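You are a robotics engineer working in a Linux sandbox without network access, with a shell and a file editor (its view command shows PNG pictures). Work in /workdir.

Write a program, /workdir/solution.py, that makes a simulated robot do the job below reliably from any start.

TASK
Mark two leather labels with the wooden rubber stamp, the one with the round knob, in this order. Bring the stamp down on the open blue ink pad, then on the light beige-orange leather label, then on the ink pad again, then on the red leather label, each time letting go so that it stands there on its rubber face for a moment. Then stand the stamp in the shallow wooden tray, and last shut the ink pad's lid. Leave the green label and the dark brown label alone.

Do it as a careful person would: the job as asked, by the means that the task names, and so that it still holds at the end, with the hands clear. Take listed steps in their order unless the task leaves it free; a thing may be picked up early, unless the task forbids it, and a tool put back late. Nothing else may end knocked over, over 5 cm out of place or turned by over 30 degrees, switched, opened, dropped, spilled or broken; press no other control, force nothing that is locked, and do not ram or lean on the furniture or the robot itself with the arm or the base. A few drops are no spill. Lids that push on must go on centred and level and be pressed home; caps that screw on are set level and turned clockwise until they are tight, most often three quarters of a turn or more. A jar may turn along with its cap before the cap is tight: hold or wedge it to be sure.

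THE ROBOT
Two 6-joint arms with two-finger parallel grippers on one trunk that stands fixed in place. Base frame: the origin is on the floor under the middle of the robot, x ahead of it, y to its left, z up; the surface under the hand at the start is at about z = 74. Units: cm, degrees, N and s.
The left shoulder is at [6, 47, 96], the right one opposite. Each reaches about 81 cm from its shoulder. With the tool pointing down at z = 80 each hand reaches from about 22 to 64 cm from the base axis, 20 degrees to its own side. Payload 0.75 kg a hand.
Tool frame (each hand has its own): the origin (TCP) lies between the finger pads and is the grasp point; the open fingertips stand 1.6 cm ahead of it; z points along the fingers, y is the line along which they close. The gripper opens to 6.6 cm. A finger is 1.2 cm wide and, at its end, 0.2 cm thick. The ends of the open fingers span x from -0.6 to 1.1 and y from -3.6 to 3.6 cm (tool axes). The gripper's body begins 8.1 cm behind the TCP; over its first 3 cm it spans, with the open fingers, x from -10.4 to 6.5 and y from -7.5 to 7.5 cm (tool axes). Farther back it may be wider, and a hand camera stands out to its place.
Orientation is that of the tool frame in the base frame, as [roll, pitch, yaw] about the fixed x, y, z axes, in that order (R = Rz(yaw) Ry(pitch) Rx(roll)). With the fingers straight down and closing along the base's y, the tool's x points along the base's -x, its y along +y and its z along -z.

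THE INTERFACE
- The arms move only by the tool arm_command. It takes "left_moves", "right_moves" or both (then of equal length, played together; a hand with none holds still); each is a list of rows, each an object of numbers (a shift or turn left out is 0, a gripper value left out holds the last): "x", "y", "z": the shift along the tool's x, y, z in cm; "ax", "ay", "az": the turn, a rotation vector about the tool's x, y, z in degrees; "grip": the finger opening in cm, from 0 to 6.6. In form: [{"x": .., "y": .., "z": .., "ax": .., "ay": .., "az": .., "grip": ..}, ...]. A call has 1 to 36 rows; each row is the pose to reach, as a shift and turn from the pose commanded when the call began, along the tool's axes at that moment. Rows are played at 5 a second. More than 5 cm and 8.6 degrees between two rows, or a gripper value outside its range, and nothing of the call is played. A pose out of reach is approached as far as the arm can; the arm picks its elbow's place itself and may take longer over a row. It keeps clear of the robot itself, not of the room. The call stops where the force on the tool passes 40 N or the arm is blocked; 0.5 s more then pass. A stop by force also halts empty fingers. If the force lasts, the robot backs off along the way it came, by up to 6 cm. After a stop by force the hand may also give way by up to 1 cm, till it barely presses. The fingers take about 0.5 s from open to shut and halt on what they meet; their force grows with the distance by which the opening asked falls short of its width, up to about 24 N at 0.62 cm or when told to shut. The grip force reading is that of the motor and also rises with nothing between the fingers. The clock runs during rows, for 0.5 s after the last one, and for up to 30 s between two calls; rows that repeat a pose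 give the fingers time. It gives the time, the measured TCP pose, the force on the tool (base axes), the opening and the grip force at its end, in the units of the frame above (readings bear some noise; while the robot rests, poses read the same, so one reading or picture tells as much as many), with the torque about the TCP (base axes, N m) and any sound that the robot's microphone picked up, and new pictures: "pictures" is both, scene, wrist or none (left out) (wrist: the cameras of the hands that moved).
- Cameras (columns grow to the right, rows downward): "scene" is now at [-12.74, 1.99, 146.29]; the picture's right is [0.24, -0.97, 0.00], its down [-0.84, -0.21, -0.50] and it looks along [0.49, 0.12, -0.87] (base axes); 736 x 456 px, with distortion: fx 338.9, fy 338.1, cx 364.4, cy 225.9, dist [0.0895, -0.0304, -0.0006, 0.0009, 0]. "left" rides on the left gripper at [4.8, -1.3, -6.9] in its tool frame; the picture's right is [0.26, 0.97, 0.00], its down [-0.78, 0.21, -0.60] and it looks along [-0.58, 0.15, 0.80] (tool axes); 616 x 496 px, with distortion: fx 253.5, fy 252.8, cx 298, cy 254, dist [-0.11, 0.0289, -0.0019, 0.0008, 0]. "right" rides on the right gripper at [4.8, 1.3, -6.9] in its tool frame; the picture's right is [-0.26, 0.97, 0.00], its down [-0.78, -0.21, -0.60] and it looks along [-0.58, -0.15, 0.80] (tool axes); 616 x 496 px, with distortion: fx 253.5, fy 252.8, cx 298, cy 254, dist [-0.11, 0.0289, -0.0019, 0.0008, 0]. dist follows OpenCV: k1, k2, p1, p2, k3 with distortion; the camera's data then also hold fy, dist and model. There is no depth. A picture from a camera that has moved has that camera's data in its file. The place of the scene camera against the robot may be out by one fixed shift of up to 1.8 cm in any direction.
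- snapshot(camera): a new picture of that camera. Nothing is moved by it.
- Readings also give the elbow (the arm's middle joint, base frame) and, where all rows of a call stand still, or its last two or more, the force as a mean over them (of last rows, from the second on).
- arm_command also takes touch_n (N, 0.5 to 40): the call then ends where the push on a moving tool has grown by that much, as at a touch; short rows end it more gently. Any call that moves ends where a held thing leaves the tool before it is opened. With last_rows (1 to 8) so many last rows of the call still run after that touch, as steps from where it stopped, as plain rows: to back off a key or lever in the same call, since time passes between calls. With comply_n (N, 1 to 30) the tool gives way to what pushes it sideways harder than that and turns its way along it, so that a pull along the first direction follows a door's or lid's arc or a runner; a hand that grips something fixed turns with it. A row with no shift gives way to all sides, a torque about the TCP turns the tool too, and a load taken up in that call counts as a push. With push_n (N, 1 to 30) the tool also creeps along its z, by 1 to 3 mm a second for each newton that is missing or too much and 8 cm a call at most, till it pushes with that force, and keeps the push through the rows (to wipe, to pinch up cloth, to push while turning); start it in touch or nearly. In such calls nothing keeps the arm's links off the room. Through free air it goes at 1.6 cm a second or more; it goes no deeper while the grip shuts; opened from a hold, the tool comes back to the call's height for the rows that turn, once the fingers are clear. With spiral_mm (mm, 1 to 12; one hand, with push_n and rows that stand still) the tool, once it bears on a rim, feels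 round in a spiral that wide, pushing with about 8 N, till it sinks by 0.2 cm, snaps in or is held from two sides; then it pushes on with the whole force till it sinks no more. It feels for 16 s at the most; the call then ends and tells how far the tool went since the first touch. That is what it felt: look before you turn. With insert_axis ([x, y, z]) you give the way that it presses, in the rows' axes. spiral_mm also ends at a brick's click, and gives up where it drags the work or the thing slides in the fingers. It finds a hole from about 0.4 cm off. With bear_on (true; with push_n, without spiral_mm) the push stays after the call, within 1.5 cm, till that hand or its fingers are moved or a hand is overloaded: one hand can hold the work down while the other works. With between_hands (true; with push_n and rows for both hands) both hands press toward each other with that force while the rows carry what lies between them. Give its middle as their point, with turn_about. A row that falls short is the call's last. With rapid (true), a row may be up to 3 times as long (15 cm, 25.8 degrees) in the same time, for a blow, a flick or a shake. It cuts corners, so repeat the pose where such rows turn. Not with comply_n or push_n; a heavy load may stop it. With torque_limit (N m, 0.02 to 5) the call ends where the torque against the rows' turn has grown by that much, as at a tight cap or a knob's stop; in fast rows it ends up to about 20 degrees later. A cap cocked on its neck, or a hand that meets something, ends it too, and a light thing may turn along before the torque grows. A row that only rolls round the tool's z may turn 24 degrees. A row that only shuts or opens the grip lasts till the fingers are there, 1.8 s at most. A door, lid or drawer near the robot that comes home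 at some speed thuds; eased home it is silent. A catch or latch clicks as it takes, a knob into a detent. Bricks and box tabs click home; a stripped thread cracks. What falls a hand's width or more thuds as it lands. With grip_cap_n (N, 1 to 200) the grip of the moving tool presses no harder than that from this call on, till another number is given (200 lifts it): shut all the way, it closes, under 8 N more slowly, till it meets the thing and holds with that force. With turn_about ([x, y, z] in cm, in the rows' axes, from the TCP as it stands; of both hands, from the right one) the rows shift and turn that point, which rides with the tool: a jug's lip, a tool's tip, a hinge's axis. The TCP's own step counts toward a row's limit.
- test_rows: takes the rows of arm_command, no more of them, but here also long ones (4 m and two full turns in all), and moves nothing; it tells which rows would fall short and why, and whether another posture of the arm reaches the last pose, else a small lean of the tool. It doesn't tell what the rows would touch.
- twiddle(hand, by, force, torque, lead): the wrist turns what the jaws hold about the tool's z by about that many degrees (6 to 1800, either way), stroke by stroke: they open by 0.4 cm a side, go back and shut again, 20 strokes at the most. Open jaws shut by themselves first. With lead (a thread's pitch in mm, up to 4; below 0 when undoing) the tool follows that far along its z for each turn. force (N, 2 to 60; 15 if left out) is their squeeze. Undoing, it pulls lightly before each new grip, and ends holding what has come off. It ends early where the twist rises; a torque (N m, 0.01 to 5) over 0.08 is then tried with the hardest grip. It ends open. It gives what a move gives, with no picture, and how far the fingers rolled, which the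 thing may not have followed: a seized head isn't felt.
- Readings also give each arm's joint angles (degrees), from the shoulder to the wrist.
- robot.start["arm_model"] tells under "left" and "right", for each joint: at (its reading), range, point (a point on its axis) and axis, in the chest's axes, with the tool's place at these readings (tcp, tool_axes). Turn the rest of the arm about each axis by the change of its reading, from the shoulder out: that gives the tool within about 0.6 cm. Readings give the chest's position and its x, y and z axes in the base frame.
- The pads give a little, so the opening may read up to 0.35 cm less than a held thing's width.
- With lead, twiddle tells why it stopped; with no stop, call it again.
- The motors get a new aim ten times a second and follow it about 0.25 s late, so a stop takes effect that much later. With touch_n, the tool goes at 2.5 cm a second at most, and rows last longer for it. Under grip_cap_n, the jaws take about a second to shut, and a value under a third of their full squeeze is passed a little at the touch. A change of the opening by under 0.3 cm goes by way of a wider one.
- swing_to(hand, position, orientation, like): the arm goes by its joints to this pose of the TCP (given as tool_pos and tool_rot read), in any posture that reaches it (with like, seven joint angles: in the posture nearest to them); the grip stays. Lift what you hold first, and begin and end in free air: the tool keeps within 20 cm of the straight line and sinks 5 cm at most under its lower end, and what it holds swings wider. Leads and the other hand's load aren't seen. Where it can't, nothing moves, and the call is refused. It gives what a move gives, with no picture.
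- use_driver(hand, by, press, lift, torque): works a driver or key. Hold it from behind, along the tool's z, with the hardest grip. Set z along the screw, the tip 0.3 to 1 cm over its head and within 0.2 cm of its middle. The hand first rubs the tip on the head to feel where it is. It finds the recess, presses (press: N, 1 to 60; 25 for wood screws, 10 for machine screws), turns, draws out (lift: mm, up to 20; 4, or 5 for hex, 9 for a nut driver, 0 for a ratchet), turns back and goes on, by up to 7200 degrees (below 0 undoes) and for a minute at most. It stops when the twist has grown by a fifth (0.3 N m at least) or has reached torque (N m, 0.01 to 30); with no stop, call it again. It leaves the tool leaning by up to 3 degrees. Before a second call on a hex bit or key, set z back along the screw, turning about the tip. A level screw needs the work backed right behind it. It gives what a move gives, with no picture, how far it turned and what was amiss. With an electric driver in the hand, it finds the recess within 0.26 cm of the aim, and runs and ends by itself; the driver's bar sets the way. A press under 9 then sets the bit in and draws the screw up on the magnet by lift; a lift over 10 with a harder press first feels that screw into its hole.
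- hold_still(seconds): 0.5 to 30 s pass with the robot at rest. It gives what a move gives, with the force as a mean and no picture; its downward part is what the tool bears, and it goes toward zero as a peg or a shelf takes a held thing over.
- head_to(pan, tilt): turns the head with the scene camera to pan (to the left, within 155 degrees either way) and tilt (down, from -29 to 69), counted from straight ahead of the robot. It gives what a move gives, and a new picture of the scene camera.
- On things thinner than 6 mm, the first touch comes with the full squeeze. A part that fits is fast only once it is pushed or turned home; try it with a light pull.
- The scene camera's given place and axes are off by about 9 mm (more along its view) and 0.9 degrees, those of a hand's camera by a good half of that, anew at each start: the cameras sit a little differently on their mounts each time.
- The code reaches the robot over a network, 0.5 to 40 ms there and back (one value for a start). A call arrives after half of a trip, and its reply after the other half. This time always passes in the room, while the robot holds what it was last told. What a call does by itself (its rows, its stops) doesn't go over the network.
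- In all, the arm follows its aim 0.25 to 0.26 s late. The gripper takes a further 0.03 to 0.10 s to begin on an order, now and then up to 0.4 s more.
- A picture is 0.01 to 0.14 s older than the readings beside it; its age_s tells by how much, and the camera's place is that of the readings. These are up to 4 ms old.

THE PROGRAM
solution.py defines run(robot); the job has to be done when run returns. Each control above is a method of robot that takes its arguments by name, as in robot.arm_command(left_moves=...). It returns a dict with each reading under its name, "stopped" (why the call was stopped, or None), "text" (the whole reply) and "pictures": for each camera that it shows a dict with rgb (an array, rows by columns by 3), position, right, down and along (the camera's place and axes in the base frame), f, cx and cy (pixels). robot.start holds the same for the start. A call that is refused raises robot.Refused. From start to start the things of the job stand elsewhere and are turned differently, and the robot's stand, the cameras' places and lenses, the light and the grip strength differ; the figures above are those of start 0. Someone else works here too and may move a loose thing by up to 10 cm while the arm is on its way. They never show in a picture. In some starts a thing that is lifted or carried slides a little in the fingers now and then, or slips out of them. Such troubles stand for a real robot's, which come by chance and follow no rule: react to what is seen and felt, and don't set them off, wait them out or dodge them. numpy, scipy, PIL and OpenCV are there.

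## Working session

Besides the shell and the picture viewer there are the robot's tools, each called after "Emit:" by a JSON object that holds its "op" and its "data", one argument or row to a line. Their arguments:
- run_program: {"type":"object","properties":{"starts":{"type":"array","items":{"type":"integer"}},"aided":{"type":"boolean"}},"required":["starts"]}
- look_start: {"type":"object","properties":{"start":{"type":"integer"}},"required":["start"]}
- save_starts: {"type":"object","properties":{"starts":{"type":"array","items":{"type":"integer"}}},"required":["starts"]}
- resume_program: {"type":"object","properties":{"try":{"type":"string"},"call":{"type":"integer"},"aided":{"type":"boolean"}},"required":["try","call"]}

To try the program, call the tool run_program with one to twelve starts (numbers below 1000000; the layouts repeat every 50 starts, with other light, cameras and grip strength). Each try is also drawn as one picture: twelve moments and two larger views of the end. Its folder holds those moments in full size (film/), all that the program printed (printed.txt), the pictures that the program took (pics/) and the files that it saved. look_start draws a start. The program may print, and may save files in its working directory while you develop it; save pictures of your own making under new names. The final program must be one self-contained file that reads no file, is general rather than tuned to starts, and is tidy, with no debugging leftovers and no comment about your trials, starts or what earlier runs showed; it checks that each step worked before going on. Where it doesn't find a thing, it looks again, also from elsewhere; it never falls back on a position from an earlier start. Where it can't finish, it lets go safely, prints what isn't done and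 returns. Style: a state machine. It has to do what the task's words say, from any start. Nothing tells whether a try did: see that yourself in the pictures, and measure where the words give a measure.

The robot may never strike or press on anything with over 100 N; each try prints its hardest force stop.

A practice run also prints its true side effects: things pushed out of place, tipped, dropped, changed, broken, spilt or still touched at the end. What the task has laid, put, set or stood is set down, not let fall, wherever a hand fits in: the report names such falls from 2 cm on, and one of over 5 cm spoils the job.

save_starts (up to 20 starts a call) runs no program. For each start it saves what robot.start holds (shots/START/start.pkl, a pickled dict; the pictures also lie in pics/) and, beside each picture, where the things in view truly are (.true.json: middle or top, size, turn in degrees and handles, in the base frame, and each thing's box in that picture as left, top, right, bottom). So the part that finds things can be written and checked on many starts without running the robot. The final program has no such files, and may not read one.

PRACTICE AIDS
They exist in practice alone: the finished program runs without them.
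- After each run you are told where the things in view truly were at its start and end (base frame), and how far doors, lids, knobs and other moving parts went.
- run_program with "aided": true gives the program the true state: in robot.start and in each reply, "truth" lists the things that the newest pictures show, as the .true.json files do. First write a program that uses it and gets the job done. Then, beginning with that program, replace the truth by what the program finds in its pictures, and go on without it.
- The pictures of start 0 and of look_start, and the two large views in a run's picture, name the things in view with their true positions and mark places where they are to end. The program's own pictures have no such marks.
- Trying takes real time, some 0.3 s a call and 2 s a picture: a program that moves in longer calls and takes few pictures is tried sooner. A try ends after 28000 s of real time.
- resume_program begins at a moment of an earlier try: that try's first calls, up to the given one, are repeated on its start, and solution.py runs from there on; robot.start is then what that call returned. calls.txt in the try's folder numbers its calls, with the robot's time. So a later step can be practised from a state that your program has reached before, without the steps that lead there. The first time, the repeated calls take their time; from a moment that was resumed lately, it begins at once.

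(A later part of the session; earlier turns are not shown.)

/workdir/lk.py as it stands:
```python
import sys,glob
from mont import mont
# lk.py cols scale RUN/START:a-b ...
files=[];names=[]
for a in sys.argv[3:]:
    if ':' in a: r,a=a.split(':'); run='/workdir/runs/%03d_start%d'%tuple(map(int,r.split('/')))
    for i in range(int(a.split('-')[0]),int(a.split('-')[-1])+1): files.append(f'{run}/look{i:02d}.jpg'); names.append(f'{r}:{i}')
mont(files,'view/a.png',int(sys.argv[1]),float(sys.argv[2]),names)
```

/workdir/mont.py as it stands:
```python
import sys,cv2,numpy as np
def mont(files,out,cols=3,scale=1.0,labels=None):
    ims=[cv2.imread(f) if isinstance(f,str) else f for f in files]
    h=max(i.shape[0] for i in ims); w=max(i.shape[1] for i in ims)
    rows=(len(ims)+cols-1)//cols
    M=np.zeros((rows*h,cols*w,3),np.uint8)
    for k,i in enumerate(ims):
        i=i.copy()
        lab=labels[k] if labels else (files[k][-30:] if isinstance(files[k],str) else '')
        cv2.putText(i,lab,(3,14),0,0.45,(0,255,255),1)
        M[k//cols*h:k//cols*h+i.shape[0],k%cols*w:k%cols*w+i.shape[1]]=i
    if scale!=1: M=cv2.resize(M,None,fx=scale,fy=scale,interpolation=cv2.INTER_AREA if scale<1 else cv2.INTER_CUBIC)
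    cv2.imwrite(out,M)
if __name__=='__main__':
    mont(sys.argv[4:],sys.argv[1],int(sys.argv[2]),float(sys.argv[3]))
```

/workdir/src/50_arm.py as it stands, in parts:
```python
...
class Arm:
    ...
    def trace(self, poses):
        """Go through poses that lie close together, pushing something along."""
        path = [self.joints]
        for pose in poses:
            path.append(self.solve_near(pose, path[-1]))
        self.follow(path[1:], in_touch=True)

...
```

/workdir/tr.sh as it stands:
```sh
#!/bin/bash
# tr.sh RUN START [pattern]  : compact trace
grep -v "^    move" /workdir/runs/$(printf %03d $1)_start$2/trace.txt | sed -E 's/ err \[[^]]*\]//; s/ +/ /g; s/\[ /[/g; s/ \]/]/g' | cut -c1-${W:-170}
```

Emit:
{"op": "run_program", "data": {
  "starts": [100,101,103,104,108,110],
  "aided": true
}}

```text
start 100: the program ran to its end; ended at 240 s after 190 calls; force stops 0; side effects: none; picture: runs/014_start100/film.png
truly, at the start (base frame, cm): rubber stamp middle [42.2, -3.4, 77.9], turned -69.0 degrees; ink pad middle [48.2, 6.6, 74.6], turned 4.0 degrees; leather label middle [53.4, 26.3, 74.2], turned -132.0 degrees; leather label middle [49.0, -14.0, 74.2], turned -112.0 degrees; label tray top [38.7, 26.0, 74.5], turned 106.0 degrees; ink pad lid middle [47.8, 12.3, 78.7], turned to 115.0 degrees (shut 0.0, open 115.0); leather label middle [36.0, 6.2, 74.2], turned -90.0 degrees; label tray middle [38.7, 26.0, 74.7], turned 106.0 degrees; care card middle [61.5, -1.8, 74.0], turned -103.0 degrees; granny square middle [65.0, -23.0, 74.3], its own corners [[57.1, -20.0, 74.3], [62.0, -30.9, 74.3], [72.9, -26.1, 74.3], [68.0, -15.1, 74.3]], 100% lying open; row counter clear key middle [60.6, 23.5, 76.0], slid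 to -0.0 (shut 0.0, open 0.2); leather label middle [52.0, 36.2, 74.2], turned -90.0 degrees; row counter plus key middle [60.6, 26.5, 76.0], slid to -0.0 (shut 0.0, open 0.2); row counter middle [62.5, 25.2, 74.9], turned -90.0 degrees; mobile phone middle [64.5, 12.7, 74.4], turned -73.0 degrees
truly, at the end (base frame, cm): rubber stamp middle [40.0, 26.0, 78.4], turned 126.0 degrees; ink pad middle [48.2, 6.6, 74.6], turned 4.0 degrees; leather label middle [53.4, 26.3, 74.2], turned -132.0 degrees; leather label middle [49.0, -14.0, 74.2], turned -112.0 degrees; label tray top [38.8, 25.9, 74.5], turned 106.0 degrees; ink pad lid middle [48.2, 6.4, 75.5], turned to -0.0 degrees (shut 0.0, open 115.0); stitch chart middle [43.5, 63.2, 74.0], its own corners [[35.5, 70.5, 74.0], [35.6, 55.9, 74.0], [51.4, 56.0, 74.0], [51.3, 70.6, 74.0]], 100% lying open; label tray middle [38.8, 25.9, 74.7], turned 106.0 degrees; leather label middle [52.0, 36.2, 74.2], turned -90.0 degrees; crochet hook middle [44.5, 72.7, 75.4], turned -8.0 degrees; pale yarn ball middle [64.0, 42.8, 78.0], turned -90.0 degrees; yarn scale tare button middle [58.8, -61.4, 75.9], slid to -0.0 (shut 0.0, open 0.2); bead bowl middle [63.0, -39.0, 76.6], turned -90.0 degrees; yarn ball middle [44.5, 76.9, 78.8], turned -90.0 degrees; mottled yarn ball middle [66.4, 51.6, 78.3], turned -90.0 degrees; stoneware plate middle [44.7, 77.1, 75.3], turned -90.0 degrees
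truly, parts that move: ink pad lid turns from 0 (shut) to 115 (open) degrees: 115 at the start, -0 to 115 on the way, -0 at the end; row counter clear key slides from 0 (shut) to 2 (open) mm: -0 at the start, -0 to -0 on the way, -0 at the end; row counter plus key slides from 0 (shut) to 2 (open) mm: -0 at the start, -0 to -0 on the way, -0 at the end; yarn scale tare button slides from 0 (shut) to 2 (open) mm: -0 at the start, -0 to -0 on the way, -0 at the end
FAULT plan drop 1
The stamp stood on the pad.
FAULT drop from 11.8 at [49.07  6.33]
CARRY: the held thing left the tool
The stamp stood on the beige label.
The stamp stood on the pad.
The stamp stood on the red label.
The stamp stood in the tray.
The lid is shut, and the job is done.
looks 53 calls 190 real 280

start 101: the program ran to its end; ended at 261 s after 196 calls; force stops 0; side effects: none; picture: runs/014_start101/film.png
truly, at the start (base frame, cm): rubber stamp middle [26.7, -18.3, 77.9], turned 19.0 degrees; ink pad middle [35.3, -0.8, 74.6], turned 40.0 degrees; leather label middle [42.2, 12.1, 74.2], turned -93.0 degrees; leather label middle [33.8, -15.9, 74.2], turned -75.0 degrees; label tray top [29.6, 18.7, 74.5], turned 16.0 degrees; ink pad lid middle [31.6, 3.6, 78.7], turned to 115.0 degrees (shut 0.0, open 115.0); label tray middle [29.6, 18.7, 74.7], turned 16.0 degrees; row counter clear key middle [49.2, 15.3, 76.0], slid to -0.0 (shut 0.0, open 0.2); row counter plus key middle [49.2, 18.3, 76.0], slid to -0.0 (shut 0.0, open 0.2); leather label middle [40.6, 28.0, 74.2], turned -90.0 degrees; row counter middle [51.1, 17.0, 74.9], turned -90.0 degrees; leather label middle [24.6, -2.0, 74.2], turned -90.0 degrees; care card middle [50.1, -10.0, 74.0],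 turned -103.0 degrees; mobile phone middle [53.1, 4.5, 74.4], turned -73.0 degrees; crochet hook middle [68.1, 17.0, 82.4], turned 136.0 degrees; crochet hook middle [68.6, 20.5, 82.5], turned 9.0 degrees
truly, at the end (base frame, cm): rubber stamp middle [29.6, 18.8, 78.4], turned -32.0 degrees; ink pad middle [35.3, -0.8, 74.6], turned 40.0 degrees; leather label middle [42.2, 12.0, 74.2], turned -93.0 degrees; leather label middle [30.9, -16.7, 74.2], turned -58.0 degrees; label tray top [29.6, 18.7, 74.5], turned 16.0 degrees; ink pad lid middle [35.4, -1.0, 75.5], turned to -0.0 degrees (shut 0.0, open 115.0); stitch chart middle [38.5, 58.2, 74.0], its own corners [[30.5, 65.5, 74.0], [30.6, 50.9, 74.0], [46.4, 51.0, 74.0], [46.3, 65.6, 74.0]], 100% lying open; leather label middle [40.6, 28.0, 74.2], turned -90.0 degrees; crochet hook middle [39.5, 67.7, 75.4], turned -8.0 degrees; yarn ball middle [39.5, 72.0, 78.8], turned -90.0 degrees; bead bowl middle [58.0, -44.0, 76.6], turned -90.0 degrees; pale yarn ball middle [59.0, 37.8, 78.0], turned -90.0 degrees; mottled yarn ball middle [61.4, 46.6, 78.3], turned -90.0 degrees; stoneware plate middle [39.7, 72.1, 75.3], turned -90.0 degrees; label tray middle [29.6, 18.7, 74.7], turned 16.0 degrees; yarn scale tare button middle [53.8, -66.4, 75.9], slid to -0.0 (shut 0.0, open 0.2)
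truly, parts that move: ink pad lid turns from 0 (shut) to 115 (open) degrees: 115 at the start, -0 to 115 on the way, -0 at the end; row counter clear key slides from 0 (shut) to 2 (open) mm: -0 at the start, -0 to -0 on the way, -0 at the end; row counter plus key slides from 0 (shut) to 2 (open) mm: -0 at the start, -0 to -0 on the way, -0 at the end; yarn scale tare button slides from 0 (shut) to 2 (open) mm: -0 at the start, -0 to -0 on the way, -0 at the end
FAULT plan drop 0
FAULT drop from 4.8 at [33.37 -6.14]
CARRY: the held thing left the tool
The stamp stood on the pad.
The stamp stood on the beige label.
The stamp stood on the pad.
The stamp stood on the red label.
The stamp stood in the tray.
The lid is shut, and the job is done.
looks 56 calls 196 real 306

start 103: the program ran to its end; ended at 235 s after 207 calls; force stops 0; side effects: none; picture: runs/014_start103/film.png
truly, at the start (base frame, cm): rubber stamp middle [42.9, -6.5, 77.9], turned -30.0 degrees; ink pad middle [44.2, 13.9, 74.6], turned 80.0 degrees; leather label middle [54.0, 34.7, 74.2], turned -58.0 degrees; leather label middle [54.0, 8.1, 74.2], turned -73.0 degrees; label tray top [35.8, 30.4, 74.5], turned 40.0 degrees; ink pad lid middle [38.6, 14.9, 78.7], turned to 115.0 degrees (shut 0.0, open 115.0); label tray middle [35.8, 30.4, 74.7], turned 40.0 degrees; leather label middle [36.0, 13.0, 74.2], turned -90.0 degrees; leather label middle [52.0, 43.0, 74.2], turned -90.0 degrees; row counter plus key middle [60.6, 33.3, 76.0], slid to -0.0 (shut 0.0, open 0.2); row counter clear key middle [60.6, 30.3, 76.0], slid to -0.0 (shut 0.0, open 0.2); row counter middle [62.5, 32.0, 74.9], turned -90.0 degrees; pale yarn ball middle [64.0, 47.8, 78.0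], turned -90.0 degrees; mobile phone middle [64.5, 19.5, 74.4], turned -73.0 degrees; care card middle [61.5, 5.0, 74.0], turned -103.0 degrees
truly, at the end (base frame, cm): rubber stamp middle [35.9, 30.2, 78.4], turned -124.0 degrees; ink pad middle [44.2, 13.9, 74.6], turned 80.0 degrees; leather label middle [54.0, 34.7, 74.2], turned -58.0 degrees; leather label middle [54.0, 8.1, 74.2], turned -73.0 degrees; label tray top [35.8, 30.4, 74.5], turned 40.0 degrees; ink pad lid middle [44.4, 13.9, 75.5], turned to -0.0 degrees (shut 0.0, open 115.0); label tray middle [35.8, 30.4, 74.7], turned 40.0 degrees; leather label middle [52.0, 43.0, 74.2], turned -90.0 degrees; stitch chart middle [43.5, 68.2, 74.0], its own corners [[35.5, 75.5, 74.0], [35.6, 60.9, 74.0], [51.4, 61.0, 74.0], [51.3, 75.6, 74.0]], 100% lying open; yarn scale tare button middle [58.8, -56.4, 75.9], slid to -0.0 (shut 0.0, open 0.2); pale yarn ball middle [64.0, 47.8, 78.0], turned -90.0 degrees; row counter plus key middle [60.6, 33.3, 76.0], slid to -0.0 (shut 0.0, open 0.2); bead bowl middle [63.0, -34.0, 76.6], turned -90.0 degrees; row counter clear key middle [60.6, 30.3, 76.0], slid to -0.0 (shut 0.0, open 0.2); row counter middle [62.5, 32.0, 74.9], turned -90.0 degrees; mottled yarn ball middle [66.4, 56.6, 78.3], turned -90.0 degrees
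truly, parts that move: ink pad lid turns from 0 (shut) to 115 (open) degrees: 115 at the start, -0 to 115 on the way, -0 at the end; row counter plus key slides from 0 (shut) to 2 (open) mm: -0 at the start, -0 to -0 on the way, -0 at the end; row counter clear key slides from 0 (shut) to 2 (open) mm: -0 at the start, -0 to -0 on the way, -0 at the end; yarn scale tare button slides from 0 (shut) to 2 (open) mm: -0 at the start, -0 to -0 on the way, -0 at the end
FAULT plan drop 3
The stamp stood on the pad.
The stamp stood on the beige label.
The stamp stood on the pad.
FAULT drop from 4.4 at [50.49 13.61]
CARRY: the held thing left the tool
The stamp stood on the pad.
The stamp stood on the red label.
The stamp stood in the tray.
The lid is shut, and the job is done.
looks 61 calls 207 real 283

start 104: the program ran to its end; ended at 267 s after 134 calls; force stops 0; side effects: stamp tipped; picture: runs/014_start104/film.png
truly, at the start (base frame, cm): rubber stamp middle [29.9, -17.0, 77.9], turned -20.0 degrees; ink pad middle [32.4, 0.5, 74.6], turned -77.0 degrees; leather label middle [43.0, 19.0, 74.2], turned -90.0 degrees; leather label middle [44.9, -14.8, 74.2], turned 75.0 degrees; label tray top [32.7, 19.0, 74.5], turned -42.0 degrees; ink pad lid middle [38.0, 1.7, 78.7], turned to 115.0 degrees (shut 0.0, open 115.0); label tray middle [32.7, 19.0, 74.7], turned -42.0 degrees; row counter clear key middle [50.6, 20.3, 76.0], slid to -0.0 (shut 0.0, open 0.2); row counter plus key middle [50.6, 23.3, 76.0], slid to -0.0 (shut 0.0, open 0.2); row counter middle [52.5, 22.0, 74.9], turned -90.0 degrees; leather label middle [42.0, 33.0, 74.2], turned -90.0 degrees; mobile phone middle [54.5, 9.5, 74.4], turned -73.0 degrees; leather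 label middle [26.0, 3.0, 74.2], turned -90.0 degrees; care card middle [51.5, -5.0, 74.0], turned -103.0 degrees; crochet hook middle [69.5, 22.0, 82.4], turned 136.0 degrees; crochet hook middle [70.0, 25.5, 82.5], turned 9.0 degrees
truly, at the end (base frame, cm): rubber stamp middle [48.5, 17.7, 75.6], turned -105.0 degrees; ink pad middle [32.4, 0.5, 74.6], turned -77.0 degrees; leather label middle [43.0, 19.0, 74.2], turned -91.0 degrees; leather label middle [44.9, -14.8, 74.2], turned 75.0 degrees; label tray top [32.7, 19.0, 74.5], turned -42.0 degrees; ink pad lid middle [38.0, 1.7, 78.7], turned to 115.0 degrees (shut 0.0, open 115.0); leather label middle [42.0, 33.0, 74.2], turned -90.0 degrees; stitch chart middle [38.5, 63.2, 74.0], its own corners [[30.5, 70.5, 74.0], [30.6, 55.9, 74.0], [46.4, 56.0, 74.0], [46.3, 70.6, 74.0]], 100% lying open; pale yarn ball middle [59.0, 42.8, 78.0], turned -90.0 degrees; bead bowl middle [58.0, -39.0, 76.6], turned -90.0 degrees; yarn scale tare button middle [53.8, -61.4, 75.9], slid to -0.0 (shut 0.0, open 0.2); mottled yarn ball middle [61.4, 51.6, 78.3], turned -90.0 degrees; crochet hook middle [39.5, 72.7, 75.4], turned -8.0 degrees; label tray middle [32.7, 19.0, 74.7], turned -42.0 degrees; row counter plus key middle [50.6, 23.3, 76.0], slid to -0.0 (shut 0.0, open 0.2); yarn ball middle [39.5, 77.0, 78.8], turned -90.0 degrees
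truly, parts that move: ink pad lid turns from 0 (shut) to 115 (open) degrees: 115 at the start, 115 to 115 on the way, 115 at the end; row counter clear key slides from 0 (shut) to 2 (open) mm: -0 at the start, -0 to -0 on the way, -0 at the end; row counter plus key slides from 0 (shut) to 2 (open) mm: -0 at the start, -0 to -0 on the way, -0 at the end; yarn scale tare button slides from 0 (shut) to 2 (open) mm: -0 at the start, -0 to -0 on the way, -0 at the end
FAULT plan drop 2
The stamp stood on the pad.
The stamp was not found.
LET_STAND: the stamp does not stand on the beige label
The stamp was not found.
Not done: standing the stamp on the beige label, standing the stamp on the pad, standing the stamp on the red label, standing the stamp in the tray, seeing the ink pad's lid shut
looks 46 calls 134 real 306

start 108: the program ran to its end; ended at 255 s after 216 calls; force stops 0; side effects: none; picture: runs/014_start108/film.png
truly, at the start (base frame, cm): rubber stamp middle [42.8, -14.2, 77.9], turned 120.0 degrees; ink pad middle [39.8, 10.1, 74.6], turned 130.0 degrees; leather label middle [47.0, 26.1, 74.2], turned 100.0 degrees; leather label middle [49.7, -8.1, 74.2], turned -87.0 degrees; label tray top [28.8, 28.4, 74.5], turned 12.0 degrees; ink pad lid middle [35.4, 6.4, 78.7], turned to 115.0 degrees (shut 0.0, open 115.0); label tray middle [28.8, 28.4, 74.7], turned 12.0 degrees; leather label middle [31.0, 9.0, 74.2], turned -90.0 degrees; row counter clear key middle [55.6, 26.3, 76.0], slid to -0.0 (shut 0.0, open 0.2); row counter plus key middle [55.6, 29.3, 76.0], slid to -0.0 (shut 0.0, open 0.2); leather label middle [47.0, 39.0, 74.2], turned -90.0 degrees; row counter middle [57.5, 28.0, 74.9], turned -90.0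 degrees; mobile phone middle [59.5, 15.5, 74.4], turned -73.0 degrees; pale yarn ball middle [59.0, 42.8, 78.0], turned -90.0 degrees; care card middle [56.5, 1.0, 74.0], turned -103.0 degrees; crochet hook middle [74.5, 28.0, 82.4], turned 136.0 degrees
truly, at the end (base frame, cm): rubber stamp middle [29.1, 28.3, 78.4], turned 62.0 degrees; ink pad middle [39.8, 10.1, 74.6], turned 130.0 degrees; leather label middle [47.0, 26.1, 74.2], turned 100.0 degrees; leather label middle [49.7, -8.1, 74.2], turned -87.0 degrees; label tray top [28.8, 28.4, 74.5], turned 12.0 degrees; ink pad lid middle [40.0, 10.2, 75.5], turned to -0.0 degrees (shut 0.0, open 115.0); leather label middle [47.0, 39.0, 74.2], turned -90.0 degrees; label tray middle [28.8, 28.4, 74.7], turned 12.0 degrees; stitch chart middle [38.5, 63.2, 74.0], its own corners [[30.5, 70.5, 74.0], [30.6, 55.9, 74.0], [46.4, 56.0, 74.0], [46.3, 70.6, 74.0]], 100% lying open; pale yarn ball middle [59.0, 42.8, 78.0], turned -90.0 degrees; mottled yarn ball middle [61.4, 51.6, 78.3], turned -90.0 degrees; yarn scale tare button middle [53.8, -61.4, 75.9], slid to -0.0 (shut 0.0, open 0.2); row counter plus key middle [55.6, 29.3, 76.0], slid to -0.0 (shut 0.0, open 0.2); bead bowl middle [58.0, -39.0, 76.6], turned -90.0 degrees; crochet hook middle [39.5, 72.7, 75.4], turned -8.0 degrees; yarn ball middle [39.5, 77.0, 78.8], turned -90.0 degrees
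truly, parts that move: ink pad lid turns from 0 (shut) to 115 (open) degrees: 115 at the start, -0 to 115 on the way, -0 at the end; row counter clear key slides from 0 (shut) to 2 (open) mm: -0 at the start, -0 to -0 on the way, -0 at the end; row counter plus key slides from 0 (shut) to 2 (open) mm: -0 at the start, -0 to -0 on the way, -0 at the end; yarn scale tare button slides from 0 (shut) to 2 (open) mm: -0 at the start, -0 to -0 on the way, -0 at the end
FAULT plan drop 0
FAULT drop from 6.3 at [44.51 -4.02]
CARRY: the held thing left the tool
The stamp stood on the pad.
The stamp stood on the beige label.
The stamp stood on the pad.
The stamp stood on the red label.
The stamp stood in the tray.
The lid is shut, and the job is done.
looks 57 calls 216 real 296

start 110: the program ran to its end; ended at 211 s after 179 calls; force stops 0; side effects: none; picture: runs/014_start110/film.png
truly, at the start (base frame, cm): rubber stamp middle [30.6, -10.5, 77.9], turned 154.0 degrees; ink pad middle [31.8, 9.3, 74.6], turned 118.0 degrees; leather label middle [35.8, 26.6, 74.2], turned 14.0 degrees; leather label middle [25.0, -1.3, 74.2], turned 32.0 degrees; label tray top [27.1, 34.4, 74.5], turned -88.0 degrees; ink pad lid middle [26.8, 6.6, 78.7], turned to 115.0 degrees (shut 0.0, open 115.0); care card middle [44.3, 0.0, 74.0], turned -103.0 degrees; mobile phone middle [47.3, 14.5, 74.4], turned -73.0 degrees; leather label middle [34.8, 38.0, 74.2], turned -90.0 degrees; label tray middle [27.1, 34.4, 74.7], turned -88.0 degrees; row counter plus key middle [43.4, 28.3, 76.0], slid to -0.0 (shut 0.0, open 0.2); row counter clear key middle [43.4, 25.3, 76.0], slid to -0.0 (shut 0.0, open 0.2); granny square middle [55.0, -18.0, 74.3],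 its own corners [[47.1, -15.0, 74.3], [52.0, -25.9, 74.3], [62.9, -21.1, 74.3], [58.0, -10.1, 74.3]], 100% lying open; row counter middle [45.3, 27.0, 74.9], turned -90.0 degrees; pale yarn ball middle [54.0, 47.8, 78.0], turned -90.0 degrees; crochet hook middle [62.8, 30.5, 82.5], turned 9.0 degrees
truly, at the end (base frame, cm): rubber stamp middle [27.2, 34.3, 78.4], turned 97.0 degrees; ink pad middle [31.8, 9.3, 74.6], turned 118.0 degrees; leather label middle [35.8, 26.6, 74.2], turned 14.0 degrees; leather label middle [25.1, -1.3, 74.2], turned 32.0 degrees; label tray top [27.1, 34.4, 74.5], turned -88.0 degrees; ink pad lid middle [32.0, 9.4, 75.5], turned to -0.0 degrees (shut 0.0, open 115.0); leather label middle [34.8, 38.0, 74.2], turned -90.0 degrees; label tray middle [27.1, 34.4, 74.7], turned -88.0 degrees; pale yarn ball middle [54.0, 47.8, 78.0], turned -90.0 degrees; yarn scale tare button middle [48.8, -56.4, 75.9], slid to -0.0 (shut 0.0, open 0.2); row counter plus key middle [43.4, 28.3, 76.0], slid to -0.0 (shut 0.0, open 0.2); row counter clear key middle [43.4, 25.3, 76.0], slid to -0.0 (shut 0.0, open 0.2); row counter middle [45.3, 27.0, 74.9], turned -90.0 degrees; mottled yarn ball middle [56.4, 56.6, 78.3], turned -90.0 degrees; bead bowl middle [53.0, -34.0, 76.6], turned -90.0 degrees; stitch chart middle [33.5, 68.2, 74.0], its own corners [[25.5, 75.5, 74.0], [25.6, 60.9, 74.0], [41.4, 61.0, 74.0], [41.3, 75.6, 74.0]], 100% lying open
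truly, parts that move: ink pad lid turns from 0 (shut) to 115 (open) degrees: 115 at the start, -0 to 115 on the way, -0 at the end; row counter plus key slides from 0 (shut) to 2 (open) mm: -0 at the start, -0 to -0 on the way, -0 at the end; row counter clear key slides from 0 (shut) to 2 (open) mm: -0 at the start, -0 to -0 on the way, -0 at the end; yarn scale tare button slides from 0 (shut) to 2 (open) mm: -0 at the start, -0 to -0 on the way, -0 at the end
FAULT plan drop 0
FAULT drop from 3.4 at [30.62 -9.49]
CARRY: the held thing left the tool
The stamp stood on the pad.
The stamp stood on the beige label.
The stamp stood on the pad.
The stamp stood on the red label.
The stamp stood in the tray.
The lid is shut, and the job is done.
looks 51 calls 179 real 252
```

```bash
cd /workdir && W=230 ./tr.sh 14 104 | sed -n 1,75p
```

```text
PREPARE step 0 c0 t0.0 right q [52. 28. 64. 0. 88. 52.] w 6.59
 look 0 c2 scene S:pa10/100 S:tr10/95 S:st10/100 S:re10/100 S:gr10/100 S:br10/100 S:be8/100 | true [29.9, -17.0, 77.9] tilt 0 d [0.01 1.16 0.17]
 look 1 c3 left pa6/99 tr8/100 re5/100 br10/98 be9/100 re5/100 | true [29.9, -17.0, 77.9] tilt 0 d [0.01 1.16 0.17]
 look 2 c4 right pa9/99 tr4/96 re10/100 gr4/100 be9/99 tr4/96 gr4/100 | true [29.9, -17.0, 77.9] tilt 0 d [0.01 1.16 0.17]
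 look 3 c7 scene pa10/100 tr9/99 re10/100 gr10/100 br10/100 be8/100 st10/100 | true [29.9, -17.0, 77.9] tilt 0 d [-0.18 0.08 0.17]
SURVEY step 0 c7 t13.0 right q [2. -4. 110. 1. 73. -48.] w 6.59
APPROACH step 0 c7 t13.0 right q [2. -4. 110. 1. 73. -48.] w 6.59
 look 4 c11 right pa9/96 tr8/98 re8/99 gr5/95 br10/91 st10/98 gr5/94 knob [-0.52 -0.25 7.23] lean 0.3 z 73.72 | true [29.9, -17.0, 77.9] tilt 0 d [0.01 0.2 -0.28]
GRASP step 0 c11 t19.3 right q [52. 25. 98. -0. 56. -32.] w 4.98
 look 5 c14 right pa9/94 tr8/100 re6/99 gr6/96 br10/82 st9/98 re6/99 gr6/96 knob [0.3 -0.05 -0.29] lean 0.1 z 73.88 | true [29.9, -17.0, 77.9] tilt 0 d [0.01 0.04 -0.12]
 look 6 c17 right pa9/93 tr8/95 re5/97 gr5/94 br10/80 st10/97 re5/97 gr5/94 knob [-0.13 -0.05 0.04] lean 0.2 z 73.91 | true [29.9, -17.0, 77.9] tilt 0 d [0.15 0.19 -0.09]
 look 7 c21 right pa7/90 tr4/91 re9/99 br10/86 tr4/94 st7/97 knob [0.05 -0.11 0.2] lean 0.6 z 77.41 | true [30.2, -16.8, 81.5] tilt 0 d [0.09 0.14 -0.19]
CARRY step 0 c21 t28.6 right q [52. 30. 99. -0. 50. -32.] w 2.75
 look 8 c23 right pa5/98 tr5/97 re10/100 gr10/100 pa5/98 tr5/97 st7/100 knob [0.17 0.02 0.12] lean 0.4 z 79.18 | true [32.3, 0.8, 83.1] tilt 1 d [0.31 -0.16 -0.02]
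SET_DOWN step 0 c23 t31.8 right q [61. 57. 47. -1. 76. 34.] w 2.75
 look 9 c27 right pa5/95 tr4/100 re9/98 gr10/100 br4/80 pa5/95 tr4/100 st7/100 br4/80 knob [0.21 -0. 0.1] lean 0.4 z 76.38 | true [32.2, 0.5, 80.3] tilt 1 d [0.18 -0.18 -0.02]
 look 10 c33 right pa5/96 tr4/96 re10/100 gr9/100 br4/86 pa5/96 tr3/98 st7/100 br4/86 knob [0.14 -0.02 0.16] lean 0.7 z 75.25 | true [32.4, 0.7, 79.2] tilt 0 d [0.18 -0.06 -0.05]
 on pad True [-0.19 0.09 1.25] yaw 0 lean 0.7 | TRUE [0. 0.2] foot 75.3 yaw 0.0 tilt 0
LET_STAND step 0 c33 t39.1 right q [61. 59. 50. -0. 70. 34.] w 2.75
 look 11 c38 right pa7/91 tr5/96 re10/99 gr10/100 tr5/96 st10/95 knob [0.05 0.1 6.26] lean 0.1 z 75.29 | true [32.4, 0.7, 79.2] tilt 0 d [0.14 -0.05 -0.01]
 on pad True [-0.2 0.01 1.29] yaw 1 lean 0.1 | TRUE [0. 0.2] foot 75.3 yaw 0.0 tilt 0
SURVEY step 1 c38 t45.3 right q [61. 55. 46. -0. 79. 33.] w 5.03
APPROACH step 1 c38 t45.3 right q [61. 55. 46. -0. 79. 33.] w 5.03
 on pad True [-0.2 0.01 1.29] yaw 1 lean 0.1 | TRUE [0. 0.2] foot 75.3 yaw 0.0 tilt 0
 look 12 c43 left pa8/96 re10/100 gr5/100 be8/100 st10/93 gr5/100 knob [0.04 -0.47 6.07] lean 0.1 z 75.36 | true [32.4, 0.7, 79.2] tilt 0 d [0.02 0.02 0.06]
GRASP step 1 c43 t57.5 left q [-61. 44. 67. 4. 60. -21.] w 4.98
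 look 13 c45 left pa6/97 re10/100 gr4/100 st10/100 gr4/100 knob [-0.16 0.28 -0.11] lean 0.3 z 75.24 | true [32.4, 0.7, 79.2] tilt 0 d [0.37 -0.09 -0.06]
 look 14 c48 left pa7/94 re10/100 gr3/100 st10/100 gr3/100 knob [0.14 0.01 -0.12] lean 0.2 z 75.30 | true [32.4, 0.7, 79.2] tilt 0 d [0.25 -0.05 -0.]
 look 15 c52 left pa5/98 re6/92 gr3/100 be4/100 pa5/98 st7/97 re6/92 gr3/100 be4/100 knob [0.23 0.03 -0.08] lean 1.1 z 78.38 | true [32.4, 0.7, 82.3] tilt 0 d [0.18 -0.12 -0.02]
CARRY step 1 c52 t65.7 left q [-61. 49. 65. 4. 57. -20.] w 2.73
 look 16 c54 left be9/100 st6/92 knob [0.15 0.06 0.09] lean 0.9 z 78.41 | true [46.2, 19.0, 82.4] tilt 1 d [0.48 -0.3 -0.09]
SET_DOWN step 1 c54 t70.7 left q [-33. 41. 78. -6. 51. 24.] w 2.73
 look 17 c58 left be3/100 st6/89 be3/100 knob [0.09 0.08 0.13] lean 0.2 z 75.58 | true [43.1, 19.1, 79.7] tilt 0 d [0.58 -0.33 -0.22]
 look 18 c63 left be3/100 st6/92 knob [0.1 0.06 0.11] lean 0.2 z 74.88 | true [43.1, 19.0, 79.0] tilt 0 d [0.5 -0.32 -0.22]
 on beige label True [-0.18 -0.15 0.88] yaw -0 lean 0.2 | TRUE [0.1 0.] foot 75.1 yaw 0.0 tilt 0
LET_STAND step 1 c63 t77.1 left q [-35. 40. 88. -6. 41. 24.] w 2.73
 look 19 c68 left pa5/99 tr3/100 gr3/100 pa5/99 tr3/100 st10/34 S:st9/58 gr3/100 S:be3/100 | true [48.5, 17.7, 75.6] tilt 89 d [-7. 1.58 5.38]
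 look 20 c69 scene pa10/100 tr9/98 re10/100 gr10/100 br10/100 S:be2/100 | true [48.5, 17.7, 75.6] tilt 89 d [-7. 1.58 5.38]
 look 21 c70 left pa5/99 tr3/100 gr3/100 pa5/99 tr3/100 st10/33 S:st9/51 gr3/100 | true [48.5, 17.7, 75.6] tilt 89 d [-7. 1.58 5.38]
 look 22 c71 scene pa10/100 tr9/98 re10/100 gr10/100 br10/99 st10/38 S:st9/57 | true [48.5, 17.7, 75.6] tilt 89 d [-7. 1.58 5.38]
 look 23 c73 left pa8/98 tr4/100 gr10/100 tr4/100 st10/38 S:st10/58 | true [48.5, 17.7, 75.6] tilt 89 d [-7. 1.58 5.38]
 look 24 c75 scene pa10/100 tr9/98 re10/100 gr10/100 br10/100 st10/40 S:st9/56 | true [48.5, 17.7, 75.6] tilt 89 d [-7. 1.58 5.38]
 look 25 c77 left pa4/82 tr8/97 re5/99 gr10/100 br9/93 be3/100 pa4/82 st9/30 S:st10/53 re5/99 be3/100 | true [48.5, 17.7, 75.6] tilt 89 d [-7. 1.58 5.38]
 look 26 c80 right pa4/100 re10/100 gr10/98 pa4/100 S:st0/0 | true [48.5, 17.7, 75.6] tilt 89 d [-7. 1.58 5.38]
 look 27 c83 left pa4/100 tr3/100 re5/100 br10/95 pa4/98 tr3/100 st10/42 S:st10/59 re5/100 | true [48.5, 17.7, 75.6] tilt 89 d [-7. 1.58 5.38]
 look 28 c86 right pa5/98 re10/96 be3/87 pa5/98 S:st6/82 be3/93 | true [48.5, 17.7, 75.6] tilt 89 d [-7. 1.58 5.38]
 look 29 c89 left pa8/99 tr7/100 re10/100 gr5/94 be3/100 st9/31 S:st10/58 gr5/94 be3/100 | true [48.5, 17.7, 75.6] tilt 89 d [-7. 1.58 5.38]
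 look 30 c92 right pa7/97 tr5/88 re10/99 br10/98 be4/98 tr5/89 st10/28 S:st8/67 be4/98 | true [48.5, 17.7, 75.6] tilt 89 d [-7. 1.58 5.38]
 look 31 c95 left pa7/100 st10/36 S:st10/69 | true [48.5, 17.7, 75.6] tilt 89 d [-7. 1.58 5.38]
 look 32 c98 right pa8/99 tr9/94 re10/97 S:st4/59 | true [48.5, 17.7, 75.6] tilt 89 d [-7. 1.58 5.38]
 SETBACK the stamp does not stand on the beige label
RECOVER step 1 c99 t165.4 left q [-2. -3. 110. -1. 73. 48.] w 5.01
 look 33 c104 left tr3/100 br10/100 be8/86 tr3/100 S:st5/80
SURVEY step 1 c104 t170.7 left q [-1. -6. 100. -2. 86. 49.] w 5.01
 look 34 c105 left tr3/98 br10/100 be8/87 tr3/98 S:st6/71
 look 35 c106 scene pa10/100 tr9/98 re10/100 gr10/100 br10/100 be8/79 S:st9/58 be8/79
 look 36 c108 left tr5/100 br10/100 be8/80 tr5/100 S:st10/49 be8/80
 look 37 c110 scene pa10/100 tr9/98 re10/100 gr10/100 br10/99 be8/79 S:st9/57 be8/79
 look 38 c112 left pa4/84 tr8/98 re5/100 gr10/100 br9/95 be9/90 pa4/84 S:st9/49 re5/100
 look 39 c115 right pa4/98 re10/100 gr10/100 pa4/98 S:st3/88
 look 40 c118 left pa4/98 tr3/100 re5/100 br10/96 be10/95 pa4/98 tr3/100 S:st10/51 re5/100
 look 41 c121 right pa3/100 re10/99 be3/95 pa3/98 S:st5/80 be3/95
 look 42 c124 left pa8/99 tr7/100 re10/100 gr5/95 be9/93 S:st10/56 gr5/95
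 look 43 c127 right pa7/97 tr5/87 re10/100 br10/98 be9/89 tr5/89 S:st10/63
 look 44 c130 left pa7/99 be9/95 S:st10/68
 look 45 c133 right pa8/98 tr9/96 re10/97 be5/100 S:st6/64 be5/100
GIVE_UP step 1 c134 t266.7 left q [-2. -4. 110. -0. 73. 48.] w 5.01
```

```bash
cd /workdir && grep -n "" runs/014_start104/trace.txt | sed -n '/SET_DOWN step 1/,/look 19/p' | grep "move\|LET" | cut -c1-200; python lk.py 3 0.8 14/104:16-19 23 31
```

```text
57:    move c55 left n2 to [43.5 18.8 83.6] miss [0.03 0.05 0.04] 0.2 dq [ 0.1 -0.1  0.1  0.  -0.1  0.2] F [16.2, -10.1, -5.5]
58:    move c56 left n2 to [43.4 18.6 82. ] miss [-0.05 -0.1   0.27] 0.3 dq [-0.2 -0.2 -0.3  0.2  0.7 -0. ] F [1.2, -1.0, 5.0]
59:    move c57 left n1 to [43.6 18.7 81.8] miss [ 0.1  -0.05  0.09] 0.2 dq [ 0.1 -0.  -0.1 -0.2 -0.   0.3] F [3.1, -3.2, 5.1]
61:    move c59 left n1 to [43.5 18.6 81.4] miss [ 0.07 -0.14  0.04] 0.1 dq [-0.1  0.2 -0.4  0.2  0.3 -0.2] F [3.8, -1.3, 5.2]
62:    move c60 left n2 to [43.4 18.6 81.1] miss [ 0.03 -0.1   0.31] 0.4 dq [-0.1 -0.3 -0.1  0.2  0.2  0. ] F [5.4, -3.4, 10.6]
63:    move c61 left n1 to [43.6 18.6 81.1] miss [ 0.14 -0.17  0.64] 0.6 dq [-0.1 -0.7 -0.2  0.1  0.2 -0.1] F [1.8, -3.4, 14.4]
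66:LET_STAND step 1 c63 t77.1 left q [-35.  40.  88.  -6.  41.  24.] w 2.73
67:    move c66 left n7 to [43.1 19.4 87.5] miss [ 0.09  0.02 -0.01] 0.5 dq [ 0.2  0.2 -0.3 -0.4  0.3  0.2] F [-1.8, 0.2, -9.9]
```

View /workdir/view/a.png

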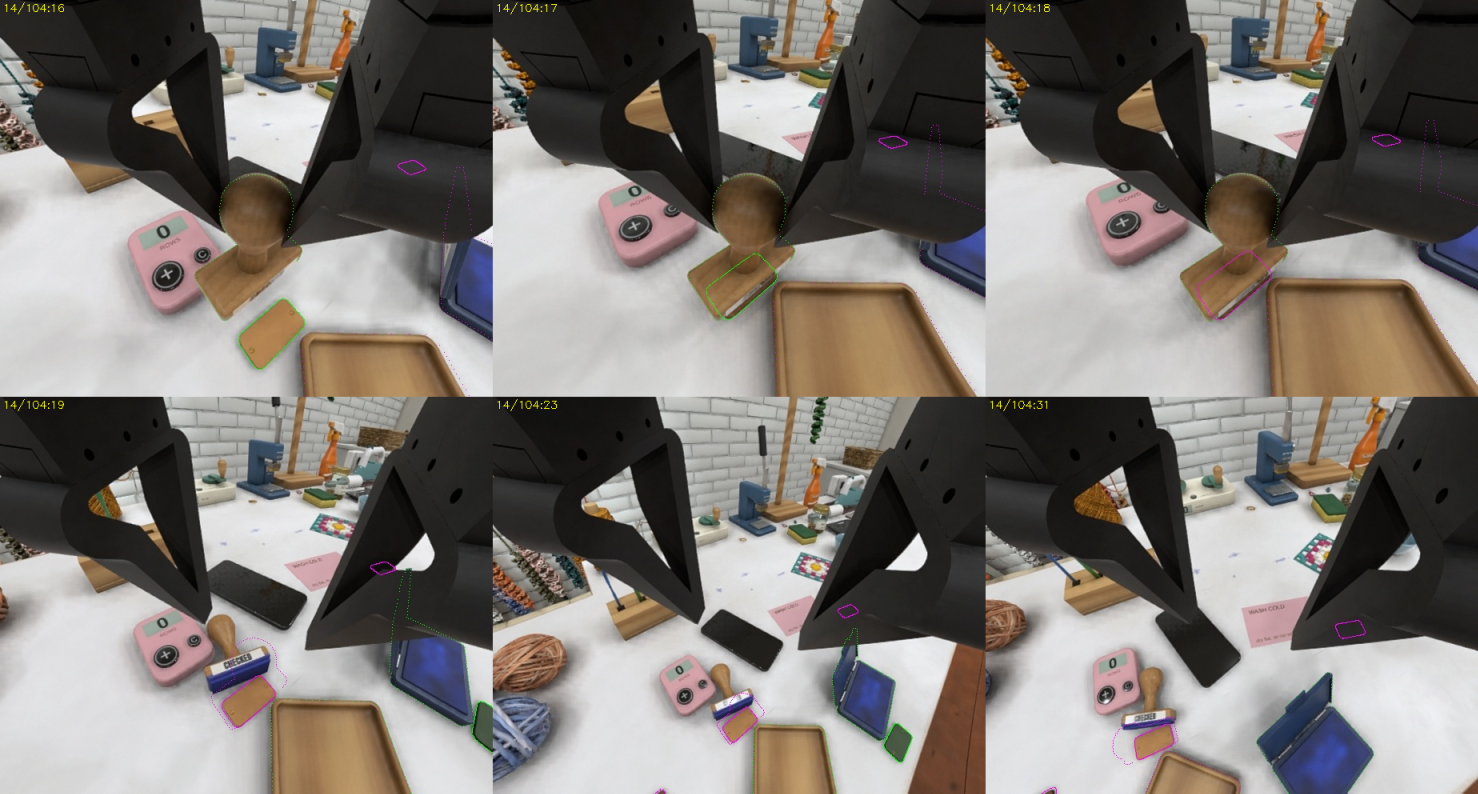

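```bash
cd /workdir && export OMP_NUM_THREADS=1 OPENBLAS_NUM_THREADS=1 && python sm.py 14; for s in 100 101 103 108 110; do W=200 ./tr.sh 14 $s | grep -A7 FAULT | cut -c1-200; echo; done; python - <<'E'
import glob,re,numpy as np
Z={}
for f in glob.glob('/workdir/runs/01[1-4]_start*/trace.txt'):
    T=open(f).read().split('\n')
    for a,b in zip(T,T[1:]):
        if a.startswith('  on ') and b.startswith('LET_STAND'):
            m=re.match(r'  on (\w+).*?(True|False) \[(.*?)\] yaw (\S+) lean (\S+)',a); Z.setdefault(m[1],[]).append((float(m[3].split()[2]),float(m[5])))
for k,v in Z.items(): v=np.array(v); print(k,len(v),np.sort(v[:,0]).round(2), 'lean',np.sort(v[:,1])[-5:])
E
```

```text
100 | p 0.2/0.1 y-5, b 0.1/0.1 y0, p 0.3/0.3 y-1, r 0.4/0.3 y2, t 1.2/1.2 y20 | HO thuds 2
101 | p 0.2/0.1 y5, b 0.2/0.0 y-0, p 0.4/0.4 y-0, r 0.3/0.0 y0, t 0.2/0.1 y-48   9:red jump 3.3
103 | p 0.3/0.3 y0, b 0.1/0.1 y-0, p 0.3/0.3 y0, p 0.3/0.2 y0, r 0.2/0.1 y0, t 0.3/0.2 y17  
104 | p 0.2/0.2 y1  thuds 0
108 | p 0.3/0.2 y-0, b 0.1/0.1 y-1, p 0.2/0.2 y1, r 0.1/0.1 y0, t 0.3/0.3 y50  
110 | p 0.3/0.2 y1, b 0.1/0.1 y-0, p 0.4/0.5 y-1, r 0.2/0.3 y-1, t 0.2/0.1 y6  
 FAULT drop from 11.8 at [49.07 6.33]
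 !! 46 heard: thud
 SETBACK the held thing left the tool
RECOVER step 1 c47 t59.0 left q [-39. 54. 39. -1. 76. 4.] w 0.0
 look 14 c55 left pa9/99 re10/100 be10/100 st5/0 S:st10/91 knob [3.25 -5.18 24.07] lean 0.0 z 75.23 | true [46.6, 7.2, 79.2] tilt 0 d [0.82 -0.31 -0.07]
SURVEY step 1 c55 t69.0 left q [-39. 56. 9. -1. 104. 4.] w 4.96
APPROACH step 1 c55 t69.0 left q [-39. 56. 9. -1. 104. 4.] w 4.96
 on pad True [-1.55 0.67 1.23] yaw -6 lean 0.0 | TRUE [-1.6 0.6] foot 75.3 yaw -5.0 tilt 0

 FAULT drop from 4.8 at [33.37 -6.14]
 SETBACK the held thing left the tool
RECOVER step 0 c21 t30.7 right q [57. 46. 68. 1. 55. -6.] w 0.0
 look 7 c29 right pa9/99 tr6/79 gr8/98 br6/100 be10/100 tr6/79 st10/0 S:st6/100 | true [35.3, -12.8, 75.6] tilt 89 d [-1.13 12.39 9.61]
SURVEY step 0 c29 t39.9 right q [57. 36. 61. 1. 73. -6.] w 4.96
 look 8 c30 right pa9/99 tr6/80 gr8/98 br6/98 be10/100 tr6/80 S:st6/100
 look 9 c31 scene pa10/96 tr9/85 re10/100 gr10/88 br10/100 be10/100 S:st10/88 | true [35.3, -12.8, 75.6] tilt 89 d [-0.1 0.16 0.17]
APPROACH step 0 c31 t39.9 right q [57. 36. 61. 1. 73. -6.] w 4.96

 FAULT drop from 4.4 at [50.49 13.61]
 SETBACK the held thing left the tool
RECOVER step 3 c99 t108.3 left q [-35. 52. 60. 3. 48. -8.] w 0.0
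 look 30 c107 left re10/100 be8/100 st10/15 S:st10/100 knob [5.92 -1.01 15.71] lean 0.2 z 73.96 | true [50.2, 14.6, 77.9] tilt 0 d [0.31 -0.27 -0.04]
SURVEY step 3 c107 t118.8 left q [-35. 39. 60. 2. 62. -8.] w 4.96
APPROACH step 3 c107 t118.8 left q [-35. 39. 60. 2. 62. -8.] w 4.96
 on pad False [1.74 -5.74 -0.04] yaw 9 lean 0.2
 look 31 c109 left re7/95 be3/100 st10/99 be3/100 knob [0.17 0.19 6.5] lean 0.1 z 73.91 | true [50.2, 14.6, 77.9] tilt 0 d [0.36 -0.29 -0.09]

 FAULT drop from 6.3 at [44.51 -4.02]
 SETBACK the held thing left the tool
RECOVER step 0 c24 t32.6 right q [50. 48. 64. 2. 38. -5.] w 0.01
 look 8 c32 right pa9/94 tr8/99 re10/98 br7/99 be10/100 st10/14 S:st8/100 knob [7.55 -0.95 17.57] lean 0.3 z 74.05 | true [43.7, -4.7, 77.9] tilt 0 d [0.74 0.65 0.05]
SURVEY step 0 c32 t42.4 right q [50. 32. 68. -1. 50. -3.] w 5.0
APPROACH step 0 c32 t42.4 right q [50. 32. 68. -1. 50. -3.] w 5.0
 look 9 c38 left st10/100 re6/96 knob [-0.19 -2.32 6.29] lean 0.8 z 73.73 | true [43.7, -4.7, 77.9] tilt 0 d [0.12 -0.3 -0.27]
GRASP step 0 c38 t55.6 left q [-52. 59. 45. 0. 57. 2.] w 5.01

 FAULT drop from 3.4 at [30.62 -9.49]
 SETBACK the held thing left the tool
RECOVER step 0 c20 t30.1 right q [54. 35. 92. 12. 36. -28.] w 0.0
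 look 7 c28 right pa7/96 re10/99 br7/99 be10/100 st10/100 knob [4.92 -0.63 16.41] lean 0.2 z 73.19 | true [31.0, -9.6, 77.9] tilt 0 d [0.01 0.11 -0.81]
SURVEY step 0 c28 t40.4 right q [53. 20. 89. 9. 55. -25.] w 4.94
APPROACH step 0 c28 t40.4 right q [53. 20. 89. 9. 55. -25.] w 4.94
 look 8 c30 right pa5/94 tr4/96 re9/100 br10/93 be10/99 pa5/93 tr4/98 st10/100 knob [0.75 0.15 5.85] lean 0.1 z 73.86 | true [31.0, -9.6, 77.9] tilt 0 d [-0.15 -0.11 -0.14]
GRASP step 0 c30 t42.8 right q [51. 27. 101. 17. 35. -42.] w 4.94

pad 69 [0.94 1.03 1.11 1.13 1.14 1.16 1.17 1.19 1.19 1.19 1.2  1.21 1.22 1.22
 1.23 1.23 1.23 1.23 1.23 1.24 1.24 1.24 1.24 1.24 1.25 1.25 1.25 1.25
 1.25 1.25 1.25 1.26 1.26 1.27 1.27 1.27 1.28 1.28 1.28 1.28 1.28 1.28
 1.28 1.29 1.3  1.3  1.3  1.3  1.3  1.31 1.31 1.32 1.33 1.33 1.33 1.35
 1.36 1.36 1.39 1.4  1.4  1.43 1.45 1.45 1.46 1.54 1.68 1.77 1.91] lean [1.8 1.8 2.  2.3 2.5]
beige 34 [0.12 0.15 0.15 0.16 0.17 0.18 0.19 0.19 0.2  0.21 0.21 0.22 0.24 0.24
 0.24 0.25 0.25 0.26 0.26 0.26 0.26 0.27 0.27 0.27 0.28 0.29 0.32 0.32
 0.34 0.35 0.36 0.4  0.45 0.88] lean [0.7 0.7 0.7 0.7 0.8]
red 34 [0.07 0.18 0.19 0.2  0.2  0.2  0.21 0.21 0.21 0.21 0.23 0.23 0.24 0.24
 0.25 0.25 0.25 0.25 0.25 0.26 0.26 0.26 0.27 0.28 0.28 0.3  0.33 0.33
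 0.38 0.38 0.41 0.46 0.59 0.64] lean [0.9 0.9 1.1 1.3 1.5]
tray 33 [0.   0.11 0.31 0.32 0.38 0.42 0.43 0.43 0.43 0.44 0.45 0.47 0.47 0.47
 0.47 0.48 0.48 0.48 0.5  0.5  0.51 0.51 0.52 0.52 0.54 0.55 0.55 0.58
 0.58 0.64 0.66 0.7  0.81] lean [2.2 2.8 3.4 4.6 6.3]
```

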